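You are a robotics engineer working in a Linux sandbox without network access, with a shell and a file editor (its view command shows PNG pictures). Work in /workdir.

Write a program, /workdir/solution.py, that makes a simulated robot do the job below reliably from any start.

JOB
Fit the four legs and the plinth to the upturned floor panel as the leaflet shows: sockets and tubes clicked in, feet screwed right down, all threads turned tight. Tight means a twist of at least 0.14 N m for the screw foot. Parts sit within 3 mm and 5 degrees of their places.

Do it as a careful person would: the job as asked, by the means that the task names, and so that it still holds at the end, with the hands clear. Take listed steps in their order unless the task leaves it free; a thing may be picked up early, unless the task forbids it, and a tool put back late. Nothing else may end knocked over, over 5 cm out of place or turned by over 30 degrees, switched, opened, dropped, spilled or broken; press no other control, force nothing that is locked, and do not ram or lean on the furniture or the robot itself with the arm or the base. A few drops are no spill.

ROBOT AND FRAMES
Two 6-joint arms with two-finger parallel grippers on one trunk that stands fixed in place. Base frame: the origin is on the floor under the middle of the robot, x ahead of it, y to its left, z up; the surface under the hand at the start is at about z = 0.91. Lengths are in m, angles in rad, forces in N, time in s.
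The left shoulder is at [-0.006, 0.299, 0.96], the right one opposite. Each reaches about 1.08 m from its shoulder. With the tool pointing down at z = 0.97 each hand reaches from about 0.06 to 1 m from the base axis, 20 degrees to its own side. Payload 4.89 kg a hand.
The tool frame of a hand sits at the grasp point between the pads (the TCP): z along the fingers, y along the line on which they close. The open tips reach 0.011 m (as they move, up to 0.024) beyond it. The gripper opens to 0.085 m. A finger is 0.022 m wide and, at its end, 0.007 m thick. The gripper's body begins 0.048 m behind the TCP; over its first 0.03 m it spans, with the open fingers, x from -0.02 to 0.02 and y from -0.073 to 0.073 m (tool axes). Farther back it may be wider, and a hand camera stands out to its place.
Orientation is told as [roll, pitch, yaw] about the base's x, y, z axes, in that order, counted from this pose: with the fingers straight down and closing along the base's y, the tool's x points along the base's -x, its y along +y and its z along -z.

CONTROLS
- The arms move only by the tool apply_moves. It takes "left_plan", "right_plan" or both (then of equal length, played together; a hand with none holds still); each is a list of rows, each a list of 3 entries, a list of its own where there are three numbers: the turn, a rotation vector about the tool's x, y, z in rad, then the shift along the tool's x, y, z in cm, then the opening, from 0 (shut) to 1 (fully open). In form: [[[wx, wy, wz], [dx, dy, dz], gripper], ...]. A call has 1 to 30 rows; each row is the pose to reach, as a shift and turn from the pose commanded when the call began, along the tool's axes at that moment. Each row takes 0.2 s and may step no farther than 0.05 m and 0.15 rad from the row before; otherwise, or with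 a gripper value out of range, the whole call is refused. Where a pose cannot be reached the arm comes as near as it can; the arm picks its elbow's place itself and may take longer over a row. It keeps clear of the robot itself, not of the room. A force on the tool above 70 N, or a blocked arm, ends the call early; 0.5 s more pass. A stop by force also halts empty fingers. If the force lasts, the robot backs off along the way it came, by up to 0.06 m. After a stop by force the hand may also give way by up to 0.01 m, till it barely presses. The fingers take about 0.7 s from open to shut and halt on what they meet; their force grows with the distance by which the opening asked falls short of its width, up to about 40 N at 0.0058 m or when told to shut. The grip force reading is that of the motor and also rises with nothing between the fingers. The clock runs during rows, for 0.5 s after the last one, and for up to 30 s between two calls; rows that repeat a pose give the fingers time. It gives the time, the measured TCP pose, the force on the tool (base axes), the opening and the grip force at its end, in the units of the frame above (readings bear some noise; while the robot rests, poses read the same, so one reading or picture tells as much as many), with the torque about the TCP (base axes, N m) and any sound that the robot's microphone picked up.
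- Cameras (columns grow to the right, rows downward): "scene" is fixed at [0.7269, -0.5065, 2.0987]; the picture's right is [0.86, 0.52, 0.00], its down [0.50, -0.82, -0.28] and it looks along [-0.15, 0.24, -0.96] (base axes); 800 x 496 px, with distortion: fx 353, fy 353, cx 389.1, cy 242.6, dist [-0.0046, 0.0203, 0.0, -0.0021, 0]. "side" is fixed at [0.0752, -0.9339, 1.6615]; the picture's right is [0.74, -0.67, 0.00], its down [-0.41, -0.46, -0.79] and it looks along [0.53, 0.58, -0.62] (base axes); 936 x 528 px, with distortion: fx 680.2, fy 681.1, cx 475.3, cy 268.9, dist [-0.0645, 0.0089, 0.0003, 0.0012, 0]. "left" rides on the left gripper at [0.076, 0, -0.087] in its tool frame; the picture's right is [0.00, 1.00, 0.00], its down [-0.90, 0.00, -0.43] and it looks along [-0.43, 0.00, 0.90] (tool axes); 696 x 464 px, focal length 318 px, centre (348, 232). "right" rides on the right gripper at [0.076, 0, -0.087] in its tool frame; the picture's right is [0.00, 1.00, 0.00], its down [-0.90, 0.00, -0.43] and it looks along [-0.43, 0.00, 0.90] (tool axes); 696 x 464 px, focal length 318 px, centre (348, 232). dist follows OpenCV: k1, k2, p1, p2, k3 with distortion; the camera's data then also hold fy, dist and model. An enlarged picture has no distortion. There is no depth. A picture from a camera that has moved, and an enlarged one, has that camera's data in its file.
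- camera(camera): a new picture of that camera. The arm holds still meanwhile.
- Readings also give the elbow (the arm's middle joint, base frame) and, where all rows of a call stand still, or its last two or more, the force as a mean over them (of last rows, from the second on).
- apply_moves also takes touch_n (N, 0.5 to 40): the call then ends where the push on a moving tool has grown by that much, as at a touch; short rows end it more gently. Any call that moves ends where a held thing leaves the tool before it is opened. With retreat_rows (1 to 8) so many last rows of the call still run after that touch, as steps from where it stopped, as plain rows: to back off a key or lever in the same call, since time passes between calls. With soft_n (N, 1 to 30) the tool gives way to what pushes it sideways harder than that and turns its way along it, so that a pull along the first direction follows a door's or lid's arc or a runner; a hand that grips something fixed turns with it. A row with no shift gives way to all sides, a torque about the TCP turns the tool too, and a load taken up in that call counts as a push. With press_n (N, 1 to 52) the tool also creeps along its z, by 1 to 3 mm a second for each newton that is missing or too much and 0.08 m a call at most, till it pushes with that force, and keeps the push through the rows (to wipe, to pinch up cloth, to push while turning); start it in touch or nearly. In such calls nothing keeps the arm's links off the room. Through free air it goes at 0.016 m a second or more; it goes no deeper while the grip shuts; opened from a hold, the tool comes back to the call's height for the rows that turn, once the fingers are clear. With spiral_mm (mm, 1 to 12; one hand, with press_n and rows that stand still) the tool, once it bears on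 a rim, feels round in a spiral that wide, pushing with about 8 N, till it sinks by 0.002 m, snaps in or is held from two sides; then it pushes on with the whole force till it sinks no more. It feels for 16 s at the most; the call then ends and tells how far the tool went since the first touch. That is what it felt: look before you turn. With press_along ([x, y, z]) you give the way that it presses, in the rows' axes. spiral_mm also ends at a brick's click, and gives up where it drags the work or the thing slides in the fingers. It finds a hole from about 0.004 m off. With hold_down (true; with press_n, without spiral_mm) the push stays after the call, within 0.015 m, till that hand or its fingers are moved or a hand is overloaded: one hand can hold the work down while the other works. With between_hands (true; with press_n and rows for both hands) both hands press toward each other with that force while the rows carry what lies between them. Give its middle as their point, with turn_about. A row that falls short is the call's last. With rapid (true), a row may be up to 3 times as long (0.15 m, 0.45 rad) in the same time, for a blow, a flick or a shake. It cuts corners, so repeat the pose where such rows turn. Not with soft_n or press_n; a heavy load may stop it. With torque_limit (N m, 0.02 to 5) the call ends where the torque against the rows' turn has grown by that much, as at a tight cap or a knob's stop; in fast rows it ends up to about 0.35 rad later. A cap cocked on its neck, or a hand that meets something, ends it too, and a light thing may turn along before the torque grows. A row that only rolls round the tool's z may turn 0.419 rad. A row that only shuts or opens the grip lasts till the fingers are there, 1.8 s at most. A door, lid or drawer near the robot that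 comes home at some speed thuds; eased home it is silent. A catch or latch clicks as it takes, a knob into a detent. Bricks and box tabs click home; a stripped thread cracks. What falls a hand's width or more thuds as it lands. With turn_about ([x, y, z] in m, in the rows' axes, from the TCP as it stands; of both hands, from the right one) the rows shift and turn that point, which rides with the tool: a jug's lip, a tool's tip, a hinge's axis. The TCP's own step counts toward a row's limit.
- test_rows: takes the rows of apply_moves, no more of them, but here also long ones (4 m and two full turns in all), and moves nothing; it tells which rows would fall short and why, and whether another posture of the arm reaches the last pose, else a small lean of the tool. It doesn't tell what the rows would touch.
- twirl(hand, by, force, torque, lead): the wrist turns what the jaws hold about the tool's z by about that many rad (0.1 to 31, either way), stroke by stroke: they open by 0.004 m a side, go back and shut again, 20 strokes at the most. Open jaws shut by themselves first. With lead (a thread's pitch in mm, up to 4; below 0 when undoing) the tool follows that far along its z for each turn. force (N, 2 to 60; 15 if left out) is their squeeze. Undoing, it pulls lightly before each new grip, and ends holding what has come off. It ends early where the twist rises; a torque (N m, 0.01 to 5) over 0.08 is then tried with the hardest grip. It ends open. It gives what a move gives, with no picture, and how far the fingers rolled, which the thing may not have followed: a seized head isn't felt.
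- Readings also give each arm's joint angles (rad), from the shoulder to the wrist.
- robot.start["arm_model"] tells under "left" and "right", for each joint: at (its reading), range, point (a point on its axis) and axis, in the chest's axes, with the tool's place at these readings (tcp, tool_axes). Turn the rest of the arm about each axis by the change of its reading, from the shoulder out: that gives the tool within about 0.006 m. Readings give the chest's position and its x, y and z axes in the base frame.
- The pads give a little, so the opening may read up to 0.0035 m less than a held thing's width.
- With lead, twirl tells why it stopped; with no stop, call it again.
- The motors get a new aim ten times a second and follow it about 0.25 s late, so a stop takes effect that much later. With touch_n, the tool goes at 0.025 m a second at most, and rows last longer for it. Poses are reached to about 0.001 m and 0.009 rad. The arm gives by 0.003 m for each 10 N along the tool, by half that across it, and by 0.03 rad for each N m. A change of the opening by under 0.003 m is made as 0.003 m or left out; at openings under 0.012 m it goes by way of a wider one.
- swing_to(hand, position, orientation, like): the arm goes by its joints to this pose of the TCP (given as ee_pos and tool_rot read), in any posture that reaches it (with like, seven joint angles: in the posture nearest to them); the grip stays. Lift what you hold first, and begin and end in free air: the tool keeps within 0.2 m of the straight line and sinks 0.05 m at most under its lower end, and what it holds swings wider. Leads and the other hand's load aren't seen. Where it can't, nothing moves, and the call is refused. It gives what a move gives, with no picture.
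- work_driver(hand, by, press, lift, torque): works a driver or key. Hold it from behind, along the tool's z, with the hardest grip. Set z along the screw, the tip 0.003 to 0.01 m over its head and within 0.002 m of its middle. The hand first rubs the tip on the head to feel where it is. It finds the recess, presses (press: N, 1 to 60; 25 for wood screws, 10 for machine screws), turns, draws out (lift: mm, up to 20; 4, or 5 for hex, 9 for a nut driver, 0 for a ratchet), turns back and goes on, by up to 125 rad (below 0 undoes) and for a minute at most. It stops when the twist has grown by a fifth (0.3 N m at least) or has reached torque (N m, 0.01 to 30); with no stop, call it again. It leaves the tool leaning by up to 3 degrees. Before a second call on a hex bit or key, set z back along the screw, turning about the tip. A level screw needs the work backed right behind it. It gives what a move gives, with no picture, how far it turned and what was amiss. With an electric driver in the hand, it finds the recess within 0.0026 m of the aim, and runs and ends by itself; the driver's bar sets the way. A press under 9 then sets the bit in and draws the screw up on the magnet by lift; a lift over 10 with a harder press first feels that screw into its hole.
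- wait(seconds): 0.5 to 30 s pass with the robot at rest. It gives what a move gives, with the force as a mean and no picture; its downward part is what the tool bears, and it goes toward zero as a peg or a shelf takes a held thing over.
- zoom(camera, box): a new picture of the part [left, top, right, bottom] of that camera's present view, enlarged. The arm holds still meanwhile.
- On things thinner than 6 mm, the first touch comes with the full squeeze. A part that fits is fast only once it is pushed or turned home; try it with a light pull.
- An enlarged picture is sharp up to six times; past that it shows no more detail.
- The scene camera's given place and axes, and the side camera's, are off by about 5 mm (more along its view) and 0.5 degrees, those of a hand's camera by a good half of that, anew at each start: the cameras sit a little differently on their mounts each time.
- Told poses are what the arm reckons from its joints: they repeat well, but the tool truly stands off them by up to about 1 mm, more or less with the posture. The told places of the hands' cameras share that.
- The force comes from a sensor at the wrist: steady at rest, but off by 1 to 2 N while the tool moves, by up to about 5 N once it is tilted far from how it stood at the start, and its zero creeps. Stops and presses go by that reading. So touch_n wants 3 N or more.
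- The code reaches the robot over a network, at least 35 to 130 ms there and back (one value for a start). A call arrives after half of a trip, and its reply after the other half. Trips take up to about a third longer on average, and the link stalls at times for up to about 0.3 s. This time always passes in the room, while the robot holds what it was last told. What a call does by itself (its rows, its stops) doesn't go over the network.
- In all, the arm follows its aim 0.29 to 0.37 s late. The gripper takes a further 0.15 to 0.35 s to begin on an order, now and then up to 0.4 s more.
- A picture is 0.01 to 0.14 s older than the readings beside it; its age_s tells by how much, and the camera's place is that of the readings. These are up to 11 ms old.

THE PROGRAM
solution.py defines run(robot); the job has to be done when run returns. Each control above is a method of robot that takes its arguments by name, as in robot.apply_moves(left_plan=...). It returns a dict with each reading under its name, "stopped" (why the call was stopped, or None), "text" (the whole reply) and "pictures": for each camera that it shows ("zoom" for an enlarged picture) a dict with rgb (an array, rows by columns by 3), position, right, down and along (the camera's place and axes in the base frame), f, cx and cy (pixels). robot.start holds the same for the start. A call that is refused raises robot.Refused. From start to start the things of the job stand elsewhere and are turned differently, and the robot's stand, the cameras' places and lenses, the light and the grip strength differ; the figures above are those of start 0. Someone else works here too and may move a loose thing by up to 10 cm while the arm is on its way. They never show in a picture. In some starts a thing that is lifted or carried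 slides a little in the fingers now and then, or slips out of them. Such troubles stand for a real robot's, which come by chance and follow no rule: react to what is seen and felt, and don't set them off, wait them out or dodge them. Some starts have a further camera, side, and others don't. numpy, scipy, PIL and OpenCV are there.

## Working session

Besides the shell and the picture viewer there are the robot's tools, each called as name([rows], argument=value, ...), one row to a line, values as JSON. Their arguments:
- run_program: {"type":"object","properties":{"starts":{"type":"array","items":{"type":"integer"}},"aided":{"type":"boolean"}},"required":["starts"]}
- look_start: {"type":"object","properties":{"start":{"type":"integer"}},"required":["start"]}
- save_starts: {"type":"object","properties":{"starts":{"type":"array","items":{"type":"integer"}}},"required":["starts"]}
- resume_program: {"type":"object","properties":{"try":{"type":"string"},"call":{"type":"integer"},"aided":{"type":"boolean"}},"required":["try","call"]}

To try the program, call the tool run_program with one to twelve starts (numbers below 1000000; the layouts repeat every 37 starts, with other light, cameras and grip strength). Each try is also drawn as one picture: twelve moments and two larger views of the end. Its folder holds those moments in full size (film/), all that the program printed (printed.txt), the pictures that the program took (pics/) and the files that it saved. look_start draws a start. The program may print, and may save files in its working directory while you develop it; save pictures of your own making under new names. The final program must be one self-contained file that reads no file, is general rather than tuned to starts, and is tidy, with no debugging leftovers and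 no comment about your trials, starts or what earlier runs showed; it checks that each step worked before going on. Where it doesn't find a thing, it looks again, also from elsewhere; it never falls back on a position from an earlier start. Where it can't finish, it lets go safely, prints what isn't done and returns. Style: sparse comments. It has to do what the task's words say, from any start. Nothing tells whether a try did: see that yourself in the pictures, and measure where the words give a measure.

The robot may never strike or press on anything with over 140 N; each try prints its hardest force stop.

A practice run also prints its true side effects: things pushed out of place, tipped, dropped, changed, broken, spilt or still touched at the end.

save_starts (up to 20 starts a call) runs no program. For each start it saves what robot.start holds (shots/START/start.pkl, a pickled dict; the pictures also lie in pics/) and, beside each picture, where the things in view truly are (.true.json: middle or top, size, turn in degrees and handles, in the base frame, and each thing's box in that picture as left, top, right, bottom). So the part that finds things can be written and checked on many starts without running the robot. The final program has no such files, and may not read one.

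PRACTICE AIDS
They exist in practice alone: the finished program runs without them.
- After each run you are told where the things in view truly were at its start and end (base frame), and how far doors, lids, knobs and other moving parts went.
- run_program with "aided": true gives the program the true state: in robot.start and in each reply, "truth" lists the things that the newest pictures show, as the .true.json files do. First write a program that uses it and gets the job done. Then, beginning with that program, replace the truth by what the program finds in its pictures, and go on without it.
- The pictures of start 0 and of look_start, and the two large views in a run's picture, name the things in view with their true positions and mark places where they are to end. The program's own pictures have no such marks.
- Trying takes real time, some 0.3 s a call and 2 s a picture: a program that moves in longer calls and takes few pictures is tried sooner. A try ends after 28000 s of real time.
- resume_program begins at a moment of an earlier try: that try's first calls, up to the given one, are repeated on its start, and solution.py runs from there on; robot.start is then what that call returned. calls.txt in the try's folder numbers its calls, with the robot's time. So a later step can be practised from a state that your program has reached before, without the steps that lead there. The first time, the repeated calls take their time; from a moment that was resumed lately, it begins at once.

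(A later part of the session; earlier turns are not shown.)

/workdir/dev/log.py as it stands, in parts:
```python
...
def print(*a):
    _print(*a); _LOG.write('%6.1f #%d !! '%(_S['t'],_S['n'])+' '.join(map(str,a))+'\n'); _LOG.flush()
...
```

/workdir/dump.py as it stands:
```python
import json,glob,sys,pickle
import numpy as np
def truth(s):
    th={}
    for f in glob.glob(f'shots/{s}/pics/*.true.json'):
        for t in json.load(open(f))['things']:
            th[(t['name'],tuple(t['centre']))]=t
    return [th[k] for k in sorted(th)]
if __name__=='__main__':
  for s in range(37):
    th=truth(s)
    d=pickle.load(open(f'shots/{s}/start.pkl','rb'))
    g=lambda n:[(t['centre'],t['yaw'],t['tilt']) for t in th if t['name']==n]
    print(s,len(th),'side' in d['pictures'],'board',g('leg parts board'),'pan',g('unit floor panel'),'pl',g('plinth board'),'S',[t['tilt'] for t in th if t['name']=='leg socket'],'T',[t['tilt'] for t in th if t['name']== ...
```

run_program(starts=[211,212,213,214,215,216,217,218,219,220,221,222])

```text
start 211: the program ran to its end; ended at 1531 s after 696 calls; force stops 0; side effects: none; picture: runs/042_start211/film.png
truly, at the start (base frame, m): unit floor panel middle [0.789, -0.05, 0.928], turned -90.0 degrees; plinth board middle [1.021, -0.05, 0.991], turned -90.0 degrees; leg socket middle [0.651, 0.218, 0.941], turned -70.0 degrees; leg socket middle [0.708, 0.384, 0.932], turned -158.0 degrees; leg socket middle [0.692, -0.31, 0.947], turned -90.0 degrees; leg socket middle [0.635, -0.389, 0.94], turned 166.0 degrees; leg tube middle [0.86, 0.233, 0.935], turned -93.0 degrees; leg tube middle [0.782, 0.254, 0.935], turned -43.0 degrees; leg tube middle [0.85, -0.291, 0.935], turned 78.0 degrees; leg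 tube middle [0.756, -0.347, 0.935], turned -97.0 degrees; screw foot middle [0.981, 0.212, 0.929], turned 95.0 degrees; screw foot middle [0.895, 0.371, 0.933], turned 177.0 degrees; screw foot middle [0.828, -0.463, 0.935], turned 171.0 degrees; screw foot middle [0.981, -0.382, 0.932], turned 81.0 degrees
truly, at the end (base frame, m): unit floor panel middle [0.791, -0.049, 0.928], turned -91.0 degrees; plinth board middle [0.862, -0.051, 1.009], turned -91.0 degrees; leg socket middle [0.689, 0.083, 0.948], turned -87.0 degrees; leg socket middle [0.839, 0.079, 0.948], turned 87.0 degrees; leg socket middle [0.832, -0.181, 0.948], turned -21.0 degrees; leg socket middle [0.682, -0.177, 0.948], turned -153.0 degrees; leg tube middle [0.689, 0.083, 1.0], turned 72.0 degrees; leg tube middle [0.839, 0.079, 1.0], turned 159.0 degrees; leg tube middle [0.682, -0.177, 1.0], turned -64.0 degrees; leg tube middle [0.832, -0.181, 1.0], turned -171.0 degrees; screw foot middle [0.689, 0.083, 1.062], turned -49.0 degrees; screw foot middle [0.839, 0.079, 1.062], turned 68.0 degrees; screw foot middle [0.832, -0.181, 1.062], turned -108.0 degrees; screw foot middle [0.682, -0.177, 1.062], turned 45.0 degrees
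All parts are fitted.

start 212: the program ran to its end; ended at 1463 s after 688 calls; force stops 0; side effects: none; picture: runs/042_start212/film.png
truly, at the start (base frame, m): unit floor panel middle [0.582, -0.046, 0.928], turned -91.0 degrees; plinth board middle [0.869, -0.035, 0.991], turned -83.0 degrees; leg socket middle [0.428, 0.195, 0.94], turned 161.0 degrees; leg socket middle [0.422, 0.337, 0.938], turned -167.0 degrees; leg socket middle [0.481, -0.305, 0.947], turned -91.0 degrees; leg socket middle [0.433, -0.427, 0.941], turned 144.0 degrees; leg tube middle [0.545, 0.197, 0.935], turned 164.0 degrees; leg tube middle [0.685, 0.495, 0.926], turned 63.0 degrees; leg tube middle [0.658, -0.314, 0.976], turned 101.0 degrees; leg tube middle [0.644, -0.394, 0.935], turned 5.0 degrees; screw foot middle [0.778, 0.249, 0.929], turned 80.0 degrees; screw foot middle [0.628, 0.29, 0.944], turned -177.0 degrees; screw foot middle [0.617, -0.46, 0.936], turned 120.0 degrees; screw foot middle [0.565, -0.316, 0.944], turned -143.0 degrees; leg parts board middle [0.582, -0.046, 0.925], turned -91.0 degrees
truly, at the end (base frame, m): unit floor panel middle [0.581, -0.047, 0.928], turned -91.0 degrees; plinth board middle [0.653, -0.049, 1.009], turned -91.0 degrees; leg socket middle [0.628, 0.082, 0.948], turned -75.0 degrees; leg socket middle [0.478, 0.085, 0.948], turned 156.0 degrees; leg socket middle [0.623, -0.178, 0.948], turned 6.0 degrees; leg socket middle [0.473, -0.175, 0.948], turned 161.0 degrees; leg tube middle [0.628, 0.082, 1.0], turned 162.0 degrees; leg tube middle [0.478, 0.085, 1.0], turned -127.0 degrees; leg tube middle [0.623, -0.178, 1.0], turned 18.0 degrees; leg tube middle [0.473, -0.175, 1.0], turned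 -48.0 degrees; screw foot middle [0.478, 0.085, 1.062], turned 47.0 degrees; screw foot middle [0.628, 0.082, 1.062], turned -52.0 degrees; screw foot middle [0.473, -0.175, 1.062], turned 176.0 degrees; screw foot middle [0.623, -0.178, 1.062], turned -108.0 degrees
All parts are fitted.

start 213: the program ran to its end; ended at 1640 s after 731 calls; force stops 0; side effects: none; picture: runs/042_start213/film.png
truly, at the start (base frame, m): unit floor panel middle [0.789, -0.15, 0.928], turned -90.0 degrees; plinth board middle [1.047, -0.129, 0.991], turned 86.0 degrees; leg socket middle [0.623, 0.128, 0.94], turned -160.0 degrees; leg socket middle [0.624, 0.235, 0.938], turned 113.0 degrees; leg socket middle [0.651, -0.396, 0.941], turned -102.0 degrees; leg socket middle [0.694, -0.576, 0.932], turned -19.0 degrees; leg tube middle [0.767, 0.094, 0.935], turned 123.0 degrees; leg tube middle [0.761, 0.213, 0.935], turned -113.0 degrees; leg tube middle [0.847, -0.441, 0.935], turned 121.0 degrees; leg tube middle [0.762, -0.47, 0.935], turned 107.0 degrees; screw foot middle [0.863, 0.11, 0.944], turned -20.0 degrees; screw foot middle [1.001, 0.23, 0.929], turned 78.0 degrees; screw foot middle [0.905, -0.574, 0.929], turned 176.0 degrees; screw foot middle [0.804, -0.569, 0.933], turned -25.0 degrees; leg parts board middle [0.789, -0.15, 0.925], turned -90.0 degrees
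truly, at the end (base frame, m): unit floor panel middle [0.789, -0.15, 0.928], turned -90.0 degrees; plinth board middle [0.86, -0.151, 1.009], turned -90.0 degrees; leg socket middle [0.834, -0.02, 0.948], turned -17.0 degrees; leg socket middle [0.684, -0.02, 0.948], turned 88.0 degrees; leg socket middle [0.683, -0.28, 0.948], turned -102.0 degrees; leg socket middle [0.833, -0.28, 0.948], turned 82.0 degrees; leg tube middle [0.684, -0.02, 1.0], turned 145.0 degrees; leg tube middle [0.834, -0.02, 1.0], turned 151.0 degrees; leg tube middle [0.683, -0.28, 1.0], turned -68.0 degrees; leg tube middle [0.833, -0.28, 1.0], turned 174.0 degrees; screw foot middle [0.834, -0.02, 1.062], turned -54.0 degrees; screw foot middle [0.684, -0.02, 1.062], turned 44.0 degrees; screw foot middle [0.683, -0.28, 1.062], turned -108.0 degrees; screw foot middle [0.833, -0.28, 1.062], turned 35.0 degrees
All parts are fitted.

start 214: the program ran to its end; ended at 1294 s after 609 calls; force stops 0; side effects: none; picture: runs/042_start214/film.png
truly, at the start (base frame, m): unit floor panel middle [0.63, 0.014, 0.928], turned 179.0 degrees; plinth board middle [0.893, 0.068, 0.991], turned -95.0 degrees; leg socket middle [0.541, 0.26, 0.947], turned -90.0 degrees; leg socket middle [0.479, 0.409, 0.931], turned -100.0 degrees; leg socket middle [0.541, -0.26, 0.947], turned -90.0 degrees; leg socket middle [0.487, -0.364, 0.94], turned 3.0 degrees; leg tube middle [0.63, 0.236, 0.935], turned 162.0 degrees; leg tube middle [0.61, 0.41, 0.933], turned 90.0 degrees; leg tube middle [0.657, -0.232, 0.935], turned -179.0 degrees; leg tube middle [0.601, -0.276, 0.976], turned -3.0 degrees; screw foot middle [0.713, 0.263, 0.944], turned 23.0 degrees; screw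 foot middle [0.776, 0.424, 0.929], turned -29.0 degrees; screw foot middle [0.827, -0.251, 0.935], turned -77.0 degrees; screw foot middle [0.722, -0.359, 0.945], turned 99.0 degrees; leg parts board middle [0.639, 0.0, 0.925], turned -90.0 degrees
truly, at the end (base frame, m): unit floor panel middle [0.629, 0.014, 0.928], turned 179.0 degrees; plinth board middle [0.628, -0.057, 1.009], turned 179.0 degrees; leg socket middle [0.761, 0.117, 0.948], turned 20.0 degrees; leg socket middle [0.501, 0.122, 0.948], turned -150.0 degrees; leg socket middle [0.758, -0.033, 0.948], turned -17.0 degrees; leg socket middle [0.498, -0.027, 0.948], turned 54.0 degrees; leg tube middle [0.501, 0.122, 1.0], turned 24.0 degrees; leg tube middle [0.761, 0.117, 1.0], turned 157.0 degrees; leg tube middle [0.758, -0.033, 1.0], turned -63.0 degrees; leg tube middle [0.498, -0.027, 1.0], turned 139.0 degrees; screw foot middle [0.761, 0.117, 1.062], turned 73.0 degrees; screw foot middle [0.501, 0.122, 1.062], turned 14.0 degrees; screw foot middle [0.498, -0.027, 1.062], turned -18.0 degrees; screw foot middle [0.758, -0.033, 1.062], turned 139.0 degrees
All parts are fitted.

start 215: the program ran to its end; ended at 1756 s after 850 calls; force stops 0; side effects: none; picture: runs/042_start215/film.png
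truly, at the start (base frame, m): unit floor panel middle [0.683, -0.11, 0.928], turned -91.0 degrees; plinth board middle [1.088, -0.121, 0.947], turned 84.0 degrees; leg socket middle [0.589, 0.152, 0.947], turned -91.0 degrees; leg socket middle [0.549, 0.26, 0.941], turned 112.0 degrees; leg socket middle [0.534, -0.376, 0.941], turned 52.0 degrees; leg socket middle [0.592, -0.513, 0.938], turned -135.0 degrees; leg tube middle [0.666, 0.149, 0.935], turned -82.0 degrees; leg tube middle [0.737, 0.283, 0.935], turned 97.0 degrees; leg tube middle [0.673, -0.34, 0.935], turned 176.0 degrees; leg tube middle [0.697, -0.419, 0.935], turned -12.0 degrees; screw foot middle [0.809, 0.148, 0.945], turned -91.0 degrees; screw foot middle [0.892, 0.295, 0.929], turned 146.0 degrees; screw foot middle [0.801, -0.372, 0.945], turned -91.0 degrees; screw foot middle [0.884, -0.469, 0.929], turned 86.0 degrees; leg parts board middle [0.683, -0.11, 0.925], turned -91.0 degrees
truly, at the end (base frame, m): unit floor panel middle [0.682, -0.111, 0.928], turned -91.0 degrees; plinth board middle [0.754, -0.112, 1.009], turned -91.0 degrees; leg socket middle [0.729, 0.019, 0.948], turned -136.0 degrees; leg socket middle [0.579, 0.021, 0.948], turned 86.0 degrees; leg socket middle [0.574, -0.239, 0.948], turned 61.0 degrees; leg socket middle [0.724, -0.241, 0.948], turned -35.0 degrees; leg tube middle [0.579, 0.021, 1.0], turned 40.0 degrees; leg tube middle [0.729, 0.019, 1.0], turned 140.0 degrees; leg tube middle [0.574, -0.239, 1.0], turned 146.0 degrees; leg tube middle [0.724, -0.241, 1.0], turned -155.0 degrees; screw foot middle [0.729, 0.019, 1.062], turned -16.0 degrees; screw foot middle [0.579, 0.021, 1.062], turned -21.0 degrees; screw foot middle [0.574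, -0.239, 1.062], turned 33.0 degrees; screw foot middle [0.724, -0.241, 1.062], turned 86.0 degrees
Trying again: the plinth slipped from the fingers.
All parts are fitted.

start 216: the program ran to its end; ended at 1454 s after 710 calls; force stops 0; side effects: none; picture: runs/042_start216/film.png
truly, at the start (base frame, m): unit floor panel middle [0.637, 0.045, 0.928], turned -91.0 degrees; plinth board middle [0.893, 0.059, 0.991], turned -86.0 degrees; leg socket middle [0.472, 0.314, 0.94], turned 47.0 degrees; leg socket middle [0.5, 0.416, 0.941], turned -56.0 degrees; leg socket middle [0.576, -0.233, 0.941], turned 2.0 degrees; leg socket middle [0.535, -0.304, 0.947], turned -91.0 degrees; leg tube middle [0.618, 0.312, 0.935], turned -84.0 degrees; leg tube middle [0.686, 0.356, 0.976], turned -48.0 degrees; leg tube middle [0.681, -0.224, 0.935], turned -59.0 degrees; leg tube middle [0.695, -0.344, 0.935], turned -81.0 degrees; screw foot middle [0.762, 0.303, 0.945], turned -91.0 degrees; screw foot middle [0.694, 0.428, 0.944], turned -135.0 degrees; screw foot middle [0.622, -0.318, 0.944], turned -158.0 degrees; screw foot middle [0.824, -0.304, 0.929], turned 116.0 degrees; leg parts board middle [0.637, 0.045, 0.925], turned -91.0 degrees
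truly, at the end (base frame, m): unit floor panel middle [0.636, 0.044, 0.928], turned -91.0 degrees; plinth board middle [0.708, 0.043, 1.009], turned -91.0 degrees; leg socket middle [0.532, 0.175, 0.948], turned 7.0 degrees; leg socket middle [0.682, 0.174, 0.948], turned -72.0 degrees; leg socket middle [0.529, -0.085, 0.948], turned 23.0 degrees; leg socket middle [0.679, -0.086, 0.948], turned 169.0 degrees; leg tube middle [0.532, 0.175, 1.0], turned 37.0 degrees; leg tube middle [0.682, 0.174, 1.0], turned -52.0 degrees; leg tube middle [0.679, -0.086, 1.0], turned -171.0 degrees; leg tube middle [0.529, -0.085, 1.0], turned -175.0 degrees; screw foot middle [0.532, 0.175, 1.062], turned -130.0 degrees; screw foot middle [0.682, 0.174, 1.062], turned 131.0 degrees; screw foot middle [0.679, -0.086, 1.062], turned 34.0 degrees; screw foot middle [0.529, -0.085, 1.062], turned 124.0 degrees
Trying again: a foot slipped from the fingers.
Trying again: the right hand was stopped on its way: stopped in row 7 (right hand): the held thing left the tool; the commanded pose is now the measured one.
All parts are fitted.

start 217: the program ran to its end; ended at 1334 s after 661 calls; force stops 0; side effects: none; picture: runs/042_start217/film.png
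truly, at the start (base frame, m): unit floor panel middle [0.58, -0.046, 0.928], turned -91.0 degrees; plinth board middle [0.866, -0.037, 0.991], turned -88.0 degrees; leg socket middle [0.42, 0.201, 0.938], turned 98.0 degrees; leg socket middle [0.538, 0.26, 0.941], turned -7.0 degrees; leg socket middle [0.437, -0.283, 0.941], turned 148.0 degrees; leg socket middle [0.473, -0.45, 0.938], turned -83.0 degrees; leg tube middle [0.637, 0.237, 0.935], turned -113.0 degrees; leg tube middle [0.56, 0.335, 0.935], turned 97.0 degrees; leg tube middle [0.611, -0.335, 0.935], turned -143.0 degrees; leg tube middle [0.61, -0.437, 0.935], turned -77.0 degrees; screw foot middle [0.766, 0.205, 0.935], turned 167.0 degrees; screw foot middle [0.82, 0.333, 0.935], turned 166.0 degrees; screw foot middle [0.694, -0.472, 0.929], turned 54.0 degrees; screw foot middle [0.542, -0.323, 0.944], turned -156.0 degrees; leg parts board middle [0.58, -0.046, 0.925], turned -91.0 degrees
truly, at the end (base frame, m): unit floor panel middle [0.582, -0.047, 0.928], turned -91.0 degrees; plinth board middle [0.655, -0.049, 1.009], turned -91.0 degrees; leg socket middle [0.479, 0.086, 0.948], turned 70.0 degrees; leg socket middle [0.629, 0.082, 0.948], turned -47.0 degrees; leg socket middle [0.473, -0.174, 0.948], turned 162.0 degrees; leg socket middle [0.623, -0.178, 0.948], turned 27.0 degrees; leg tube middle [0.629, 0.082, 1.0], turned 23.0 degrees; leg tube middle [0.479, 0.086, 1.0], turned 40.0 degrees; leg tube middle [0.473, -0.174, 1.0], turned -49.0 degrees; leg tube middle [0.623, -0.178, 1.0], turned -69.0 degrees; screw foot middle [0.629, 0.082, 1.062], turned 6.0 degrees; screw foot middle [0.479, 0.086, 1.062], turned -110.0 degrees; screw foot middle [0.473, -0.174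, 1.062], turned 15.0 degrees; screw foot middle [0.623, -0.178, 1.062], turned 85.0 degrees
All parts are fitted.

start 218: the program ran to its end; ended at 1295 s after 644 calls; force stops 0; side effects: none; picture: runs/042_start218/film.png
truly, at the start (base frame, m): unit floor panel middle [0.677, -0.056, 0.928], turned -90.0 degrees; plinth board middle [0.944, -0.024, 0.991], turned -86.0 degrees; leg socket middle [0.578, 0.204, 0.947], turned -90.0 degrees; leg socket middle [0.577, 0.294, 0.947], turned -90.0 degrees; leg socket middle [0.522, -0.327, 0.94], turned 39.0 degrees; leg socket middle [0.631, -0.432, 0.941], turned -12.0 degrees; leg tube middle [0.64, 0.233, 0.935], turned -136.0 degrees; leg tube middle [0.709, 0.27, 0.935], turned -166.0 degrees; leg tube middle [0.643, -0.363, 0.976], turned -21.0 degrees; leg tube middle [0.714, -0.385, 0.935], turned -177.0 degrees; screw foot middle [0.856, 0.233, 0.935], turned 91.0 degrees; screw foot middle [0.657, 0.357, 0.935], turned 46.0 degrees; screw foot middle [0.8, -0.315, 0.945], turned -90.0 degrees; screw foot middle [0.53, -0.454, 0.944], turned 126.0 degrees; leg parts board middle [0.677, -0.056, 0.925], turned -90.0 degrees
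truly, at the end (base frame, m): unit floor panel middle [0.675, -0.052, 0.928], turned -91.0 degrees; plinth board middle [0.746, -0.052, 1.009], turned -91.0 degrees; leg socket middle [0.571, 0.08, 0.948], turned -125.0 degrees; leg socket middle [0.721, 0.078, 0.948], turned 18.0 degrees; leg socket middle [0.568, -0.18, 0.948], turned 74.0 degrees; leg socket middle [0.718, -0.182, 0.948], turned 40.0 degrees; leg tube middle [0.721, 0.078, 1.0], turned 162.0 degrees; leg tube middle [0.571, 0.08, 1.0], turned 159.0 degrees; leg tube middle [0.568, -0.18, 1.0], turned -133.0 degrees; leg tube middle [0.718, -0.182, 1.0], turned -171.0 degrees; screw foot middle [0.571, 0.08, 1.062], turned 94.0 degrees; screw foot middle [0.721, 0.078, 1.062], turned 33.0 degrees; screw foot middle [0.718, -0.182, 1.062], turned 141.0 degrees; screw foot middle [0.568, -0.18, 1.062], turned -112.0 degrees
All parts are fitted.

start 219: the program ran to its end; ended at 1352 s after 636 calls; force stops 0; side effects: none; picture: runs/042_start219/film.png
truly, at the start (base frame, m): unit floor panel middle [0.739, -0.05, 0.928], turned -90.0 degrees; plinth board middle [1.015, -0.035, 0.991], turned -90.0 degrees; leg socket middle [0.708, 0.215, 0.94], turned 107.0 degrees; leg socket middle [0.61, 0.355, 0.938], turned 150.0 degrees; leg socket middle [0.592, -0.287, 0.941], turned -25.0 degrees; leg socket middle [0.642, -0.4, 0.947], turned -90.0 degrees; leg tube middle [0.792, 0.193, 0.935], turned 28.0 degrees; leg tube middle [0.824, 0.368, 0.926], turned -144.0 degrees; leg tube middle [0.752, -0.31, 0.976], turned -90.0 degrees; leg tube middle [0.789, -0.438, 0.935], turned -73.0 degrees; screw foot middle [0.733, 0.315, 0.944], turned -134.0 degrees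; screw foot middle [0.931, 0.243, 0.929], turned 31.0 degrees; screw foot middle [0.814, -0.318, 0.944], turned 119.0 degrees; screw foot middle [0.88, -0.473, 0.929], turned 4.0 degrees
truly, at the end (base frame, m): unit floor panel middle [0.739, -0.051, 0.928], turned -90.0 degrees; plinth board middle [0.81, -0.05, 1.009], turned -90.0 degrees; leg socket middle [0.633, 0.079, 0.948], turned -51.0 degrees; leg socket middle [0.783, 0.079, 0.948], turned 25.0 degrees; leg socket middle [0.633, -0.181, 0.948], turned 0.0 degrees; leg socket middle [0.783, -0.181, 0.948], turned -4.0 degrees; leg tube middle [0.783, 0.079, 1.0], turned 159.0 degrees; leg tube middle [0.633, 0.079, 1.0], turned 52.0 degrees; leg tube middle [0.633, -0.181, 1.0], turned 173.0 degrees; leg tube middle [0.783, -0.181, 1.0], turned -164.0 degrees; screw foot middle [0.783, 0.079, 1.062], turned -25.0 degrees; screw foot middle [0.633, 0.079, 1.062], turned -1.0 degrees; screw foot middle [0.783, -0.181, 1.062], turned 127.0 degrees; screw foot middle [0.633, -0.181, 1.062], turned 110.0 degrees
All parts are fitted.

start 220: the program ran to its end; ended at 1449 s after 686 calls; force stops 0; side effects: none; picture: runs/042_start220/film.png
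truly, at the start (base frame, m): unit floor panel middle [0.689, -0.1, 0.928], turned -90.0 degrees; plinth board middle [0.947, -0.041, 0.991], turned -91.0 degrees; leg socket middle [0.526, 0.156, 0.94], turned 110.0 degrees; leg socket middle [0.546, 0.248, 0.941], turned 144.0 degrees; leg socket middle [0.591, -0.36, 0.947], turned -90.0 degrees; leg socket middle [0.522, -0.455, 0.94], turned 122.0 degrees; leg tube middle [0.737, 0.161, 0.935], turned 123.0 degrees; leg tube middle [0.63, 0.311, 0.933], turned 90.0 degrees; leg tube middle [0.701, -0.36, 0.976], turned -90.0 degrees; leg tube middle [0.709, -0.414, 0.935], turned 159.0 degrees; screw foot middle [0.811, 0.16, 0.945], turned -90.0 degrees; screw foot middle [0.883, 0.256, 0.929], turned -86.0 degrees; screw foot middle [0.881, -0.368, 0.929], turned -65.0 degrees; screw foot middle [0.791, -0.524, 0.929], turned -175.0 degrees; leg parts board middle [0.689, -0.1, 0.925], turned -90.0 degrees
truly, at the end (base frame, m): unit floor panel middle [0.691, -0.102, 0.928], turned -90.0 degrees; plinth board middle [0.762, -0.102, 1.009], turned -90.0 degrees; leg socket middle [0.586, 0.029, 0.948], turned 57.0 degrees; leg socket middle [0.736, 0.027, 0.948], turned 125.0 degrees; leg socket middle [0.734, -0.233, 0.948], turned -23.0 degrees; leg socket middle [0.584, -0.231, 0.948], turned -174.0 degrees; leg tube middle [0.586, 0.029, 1.0], turned 41.0 degrees; leg tube middle [0.736, 0.027, 1.0], turned 164.0 degrees; leg tube middle [0.584, -0.231, 1.0], turned -49.0 degrees; leg tube middle [0.734, -0.233, 1.0], turned -96.0 degrees; screw foot middle [0.736, 0.027, 1.062], turned 13.0 degrees; screw foot middle [0.586, 0.029, 1.062], turned -105.0 degrees; screw foot middle [0.584, -0.231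, 1.062], turned -54.0 degrees; screw foot middle [0.734, -0.233, 1.062], turned -84.0 degrees
Trying again: the right hand was stopped on its way: stopped in row 5 (right hand): the held thing left the tool; the commanded pose is now the measured one.
All parts are fitted.

start 221: the program ran to its end; ended at 1261 s after 631 calls; force stops 0; side effects: none; picture: runs/042_start221/film.png
truly, at the start (base frame, m): unit floor panel middle [0.635, -0.053, 0.928], turned -91.0 degrees; plinth board middle [0.874, 0.016, 0.991], turned -90.0 degrees; leg socket middle [0.488, 0.247, 0.94], turned 98.0 degrees; leg socket middle [0.599, 0.344, 0.94], turned -14.0 degrees; leg socket middle [0.485, -0.289, 0.941], turned 107.0 degrees; leg socket middle [0.52, -0.484, 0.932], turned -133.0 degrees; leg tube middle [0.613, 0.257, 0.935], turned 33.0 degrees; leg tube middle [0.692, 0.344, 0.935], turned 78.0 degrees; leg tube middle [0.604, -0.341, 0.935], turned 32.0 degrees; leg tube middle [0.691, -0.436, 0.935], turned 67.0 degrees; screw foot middle [0.721, 0.239, 0.944], turned 124.0 degrees; screw foot middle [0.835, 0.298, 0.929], turned -151.0 degrees; screw foot middle [0.673, -0.299, 0.944], turned -160.0 degrees; screw foot middle [0.786, -0.443, 0.945], turned -99.0 degrees; leg parts board middle [0.635, -0.053, 0.925], turned -91.0 degrees
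truly, at the end (base frame, m): unit floor panel middle [0.636, -0.055, 0.928], turned -91.0 degrees; plinth board middle [0.709, -0.057, 1.009], turned -91.0 degrees; leg socket middle [0.534, 0.077, 0.948], turned 81.0 degrees; leg socket middle [0.684, 0.074, 0.948], turned 40.0 degrees; leg socket middle [0.528, -0.183, 0.948], turned 132.0 degrees; leg socket middle [0.678, -0.186, 0.948], turned -15.0 degrees; leg tube middle [0.534, 0.077, 1.0], turned 159.0 degrees; leg tube middle [0.684, 0.074, 1.0], turned 27.0 degrees; leg tube middle [0.678, -0.186, 1.0], turned -51.0 degrees; leg tube middle [0.528, -0.183, 1.0], turned 4.0 degrees; screw foot middle [0.684, 0.074, 1.062], turned 66.0 degrees; screw foot middle [0.534, 0.077, 1.062], turned 169.0 degrees; screw foot middle [0.678, -0.186, 1.062], turned 113.0 degrees; screw foot middle [0.528, -0.183, 1.062], turned -83.0 degrees
All parts are fitted.

start 222: the program ran to its end; ended at 1383 s after 686 calls; force stops 0; side effects: none; picture: runs/042_start222/film.png
truly, at the start (base frame, m): unit floor panel middle [0.574, -0.046, 0.928], turned -90.0 degrees; plinth board middle [0.852, -0.024, 0.991], turned -83.0 degrees; leg socket middle [0.483, 0.204, 0.947], turned -89.0 degrees; leg socket middle [0.422, 0.283, 0.94], turned -174.0 degrees; leg socket middle [0.42, -0.301, 0.938], turned -134.0 degrees; leg socket middle [0.442, -0.398, 0.941], turned -26.0 degrees; leg tube middle [0.569, 0.225, 0.935], turned 151.0 degrees; leg tube middle [0.639, 0.259, 0.935], turned 155.0 degrees; leg tube middle [0.572, -0.301, 0.935], turned -167.0 degrees; leg tube middle [0.555, -0.418, 0.935], turned -170.0 degrees; screw foot middle [0.513, 0.356, 0.935], turned -39.0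 degrees; screw foot middle [0.743, 0.335, 0.944], turned 172.0 degrees; screw foot middle [0.656, -0.305, 0.944], turned 72.0 degrees; screw foot middle [0.66, -0.431, 0.944], turned 165.0 degrees; leg parts board middle [0.583, -0.055, 0.925], turned -89.0 degrees
truly, at the end (base frame, m): unit floor panel middle [0.575, -0.045, 0.928], turned -90.0 degrees; plinth board middle [0.646, -0.046, 1.009], turned -90.0 degrees; leg socket middle [0.62, 0.084, 0.948], turned 28.0 degrees; leg socket middle [0.47, 0.085, 0.948], turned -77.0 degrees; leg socket middle [0.469, -0.175, 0.948], turned -132.0 degrees; leg socket middle [0.619, -0.176, 0.948], turned -13.0 degrees; leg tube middle [0.62, 0.084, 1.0], turned 39.0 degrees; leg tube middle [0.47, 0.085, 1.0], turned 176.0 degrees; leg tube middle [0.469, -0.175, 1.0], turned -175.0 degrees; leg tube middle [0.619, -0.176, 1.0], turned -66.0 degrees; screw foot middle [0.62, 0.084, 1.062], turned 12.0 degrees; screw foot middle [0.47, 0.085, 1.062], turned -94.0 degrees; screw foot middle [0.469, -0.175, 1.062], turned -43.0 degrees; screw foot middle [0.619, -0.176, 1.062], turned 49.0 degrees
Trying again: a tube could not be reached.
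Trying again: a foot is not where it was.
Trying again: no free way for the left hand.
All parts are fitted.
```

View /workdir/runs/042_start215/film.png

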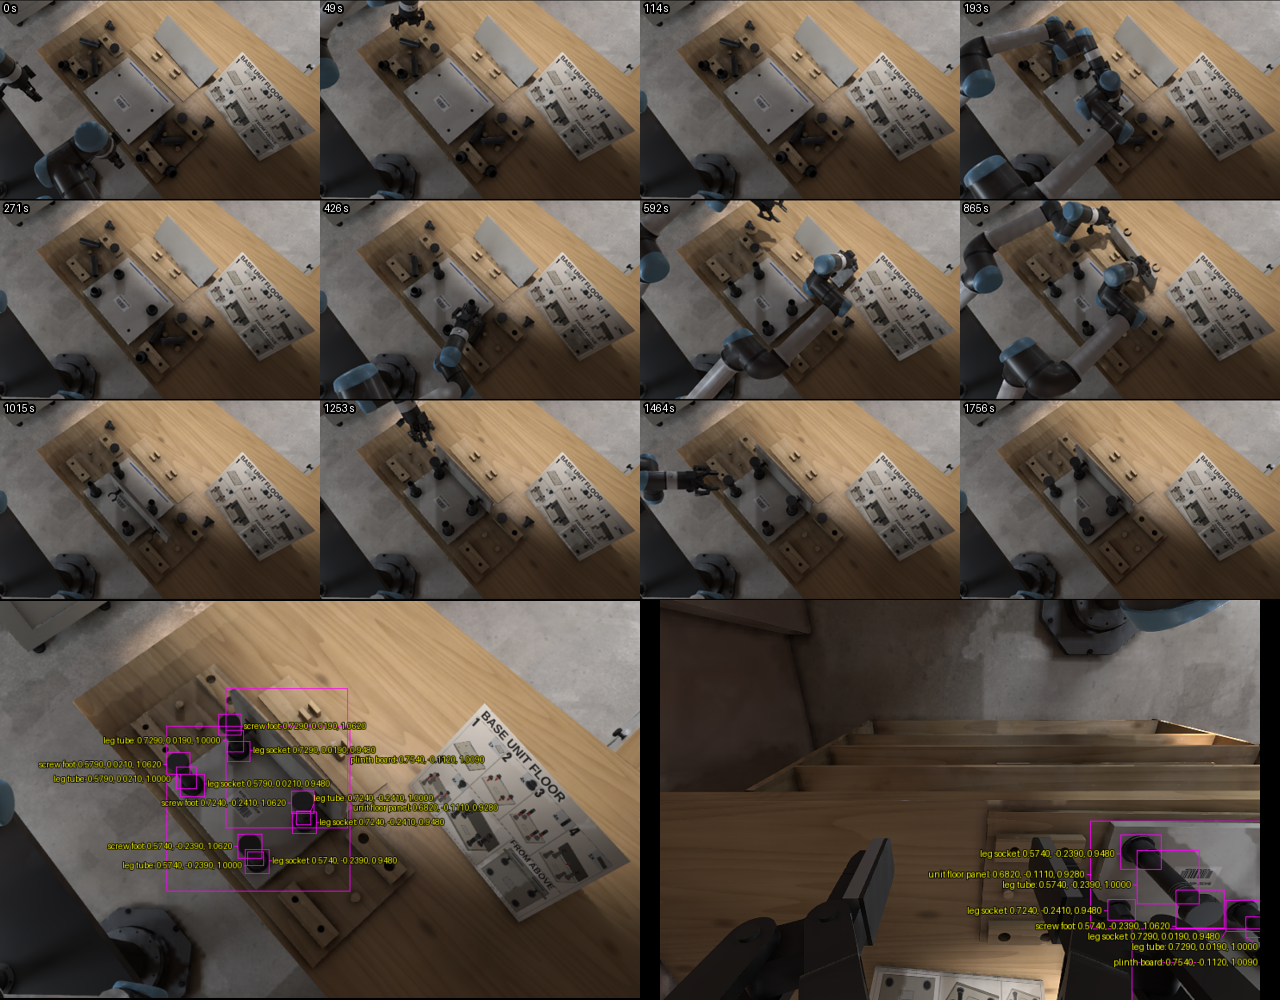

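```bash
cd /workdir; ls runs/042_start215 runs/042_start215/film; head -c 1500 runs/042_start215/calls.txt; grep -ciE "thud|crack" runs/042_start*/calls.txt
```

```text
runs/042_start215:
calls.txt
film
film.png
pics
printed.txt
solution.py

runs/042_start215/film:
00_0s.png
01_49s.png
02_114s.png
03_193s.png
04_271s.png
05_426s.png
06_592s.png
07_865s.png
08_1015s.png
09_1253s.png
10_1464s.png
11_1756s.png
1 3.1 s apply_moves
2 5.0 s apply_moves
3 5.1 s camera
4 5.2 s camera
5 10.0 s apply_moves
6 10.1 s camera
7 11.9 s apply_moves
8 12.0 s camera
9 14.3 s apply_moves
10 14.4 s camera
11 19.2 s apply_moves
12 19.3 s camera
13 23.8 s apply_moves
14 26.9 s apply_moves
15 27.0 s camera
16 28.8 s apply_moves
17 28.9 s camera
18 31.6 s apply_moves
19 31.7 s camera
20 36.4 s apply_moves
21 36.5 s camera
22 40.2 s apply_moves
23 43.5 s apply_moves
24 43.6 s camera
25 46.2 s apply_moves
26 46.2 s camera
27 49.2 s apply_moves
28 49.3 s camera
29 51.0 s apply_moves
30 51.1 s camera
31 54.5 s apply_moves
32 54.5 s camera
33 57.7 s apply_moves
34 57.7 s camera
35 62.5 s apply_moves
36 66.0 s apply_moves
37 66.1 s camera
38 68.7 s apply_moves
39 68.8 s camera
40 71.6 s apply_moves
41 71.7 s camera
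42 73.7 s apply_moves
43 73.7 s camera
44 76.9 s apply_moves
45 76.9 s camera
46 80.1 s apply_moves
47 80.2 s camera
48 114.2 s apply_moves
49 117.6 s apply_moves
50 117.6 s camera
51 120.0 s apply_moves
52 120.1 s camera
53 123.5 s apply_moves
54 123.6 s camera
55 126.3 s apply_moves
56 128.2 s apply_moves
57 129.4 s apply_moves
58 132.0 s apply_moves
59 136.0 s apply_moves
60 136.1 s camera
61 143.3 s apply_moves
62 145.1 s apply_moves
63 145.2 s camera
64 149.3 s apply_moves
65 151.4 s apply_moves
66 153.6 s apply_moves
67 155.6 s apply_moves
68 156.9 s apply_moves
69 158.2 s apply_moves
70 159.7 s apply_moves
71 161.4 s apply_moves
72 162.6 s apply_moves
73 167.2 s apply_moves
74 169.3 s applyruns/042_start211/calls.txt:0
runs/042_start212/calls.txt:0
runs/042_start213/calls.txt:0
runs/042_start214/calls.txt:0
runs/042_start215/calls.txt:0
runs/042_start216/calls.txt:0
runs/042_start217/calls.txt:0
runs/042_start218/calls.txt:0
runs/042_start219/calls.txt:0
runs/042_start220/calls.txt:0
runs/042_start221/calls.txt:0
runs/042_start222/calls.txt:0
```

```bash
cd /workdir && python3 - <<'E'
import cv2,glob,numpy as np
from dump import truth
print([t for t in truth(0) if 'plinth' in t['name']][:1])
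ims=[]
for s in range(211,223):
    im=cv2.imread(sorted(glob.glob(f'runs/042_start{s}/film/*.png'))[-1]); h,w=im.shape[:2]
    im=cv2.resize(im[int(.12*h):int(.92*h),int(.12*w):int(.72*w)],(400,330)); im=np.clip(255*(im/255)**.65,0,255).astype(np.uint8)
    cv2.putText(im,str(s),(5,22),0,.8,(0,255,255),2); ims.append(im)
cv2.imwrite('pics/ends042.png',np.vstack([np.hstack(ims[i:i+4]) for i in (0,4,8)]))
E
```

```text
[{'name': 'plinth board', 'centre': [0.852, -0.024, 0.991], 'size': [0.4, 0.083, 0.145], 'yaw': -83.0, 'tilt': 0, 'foot_top_z': [0.919, 1.064], 'box': [187, 406, 399, 464]}]
```

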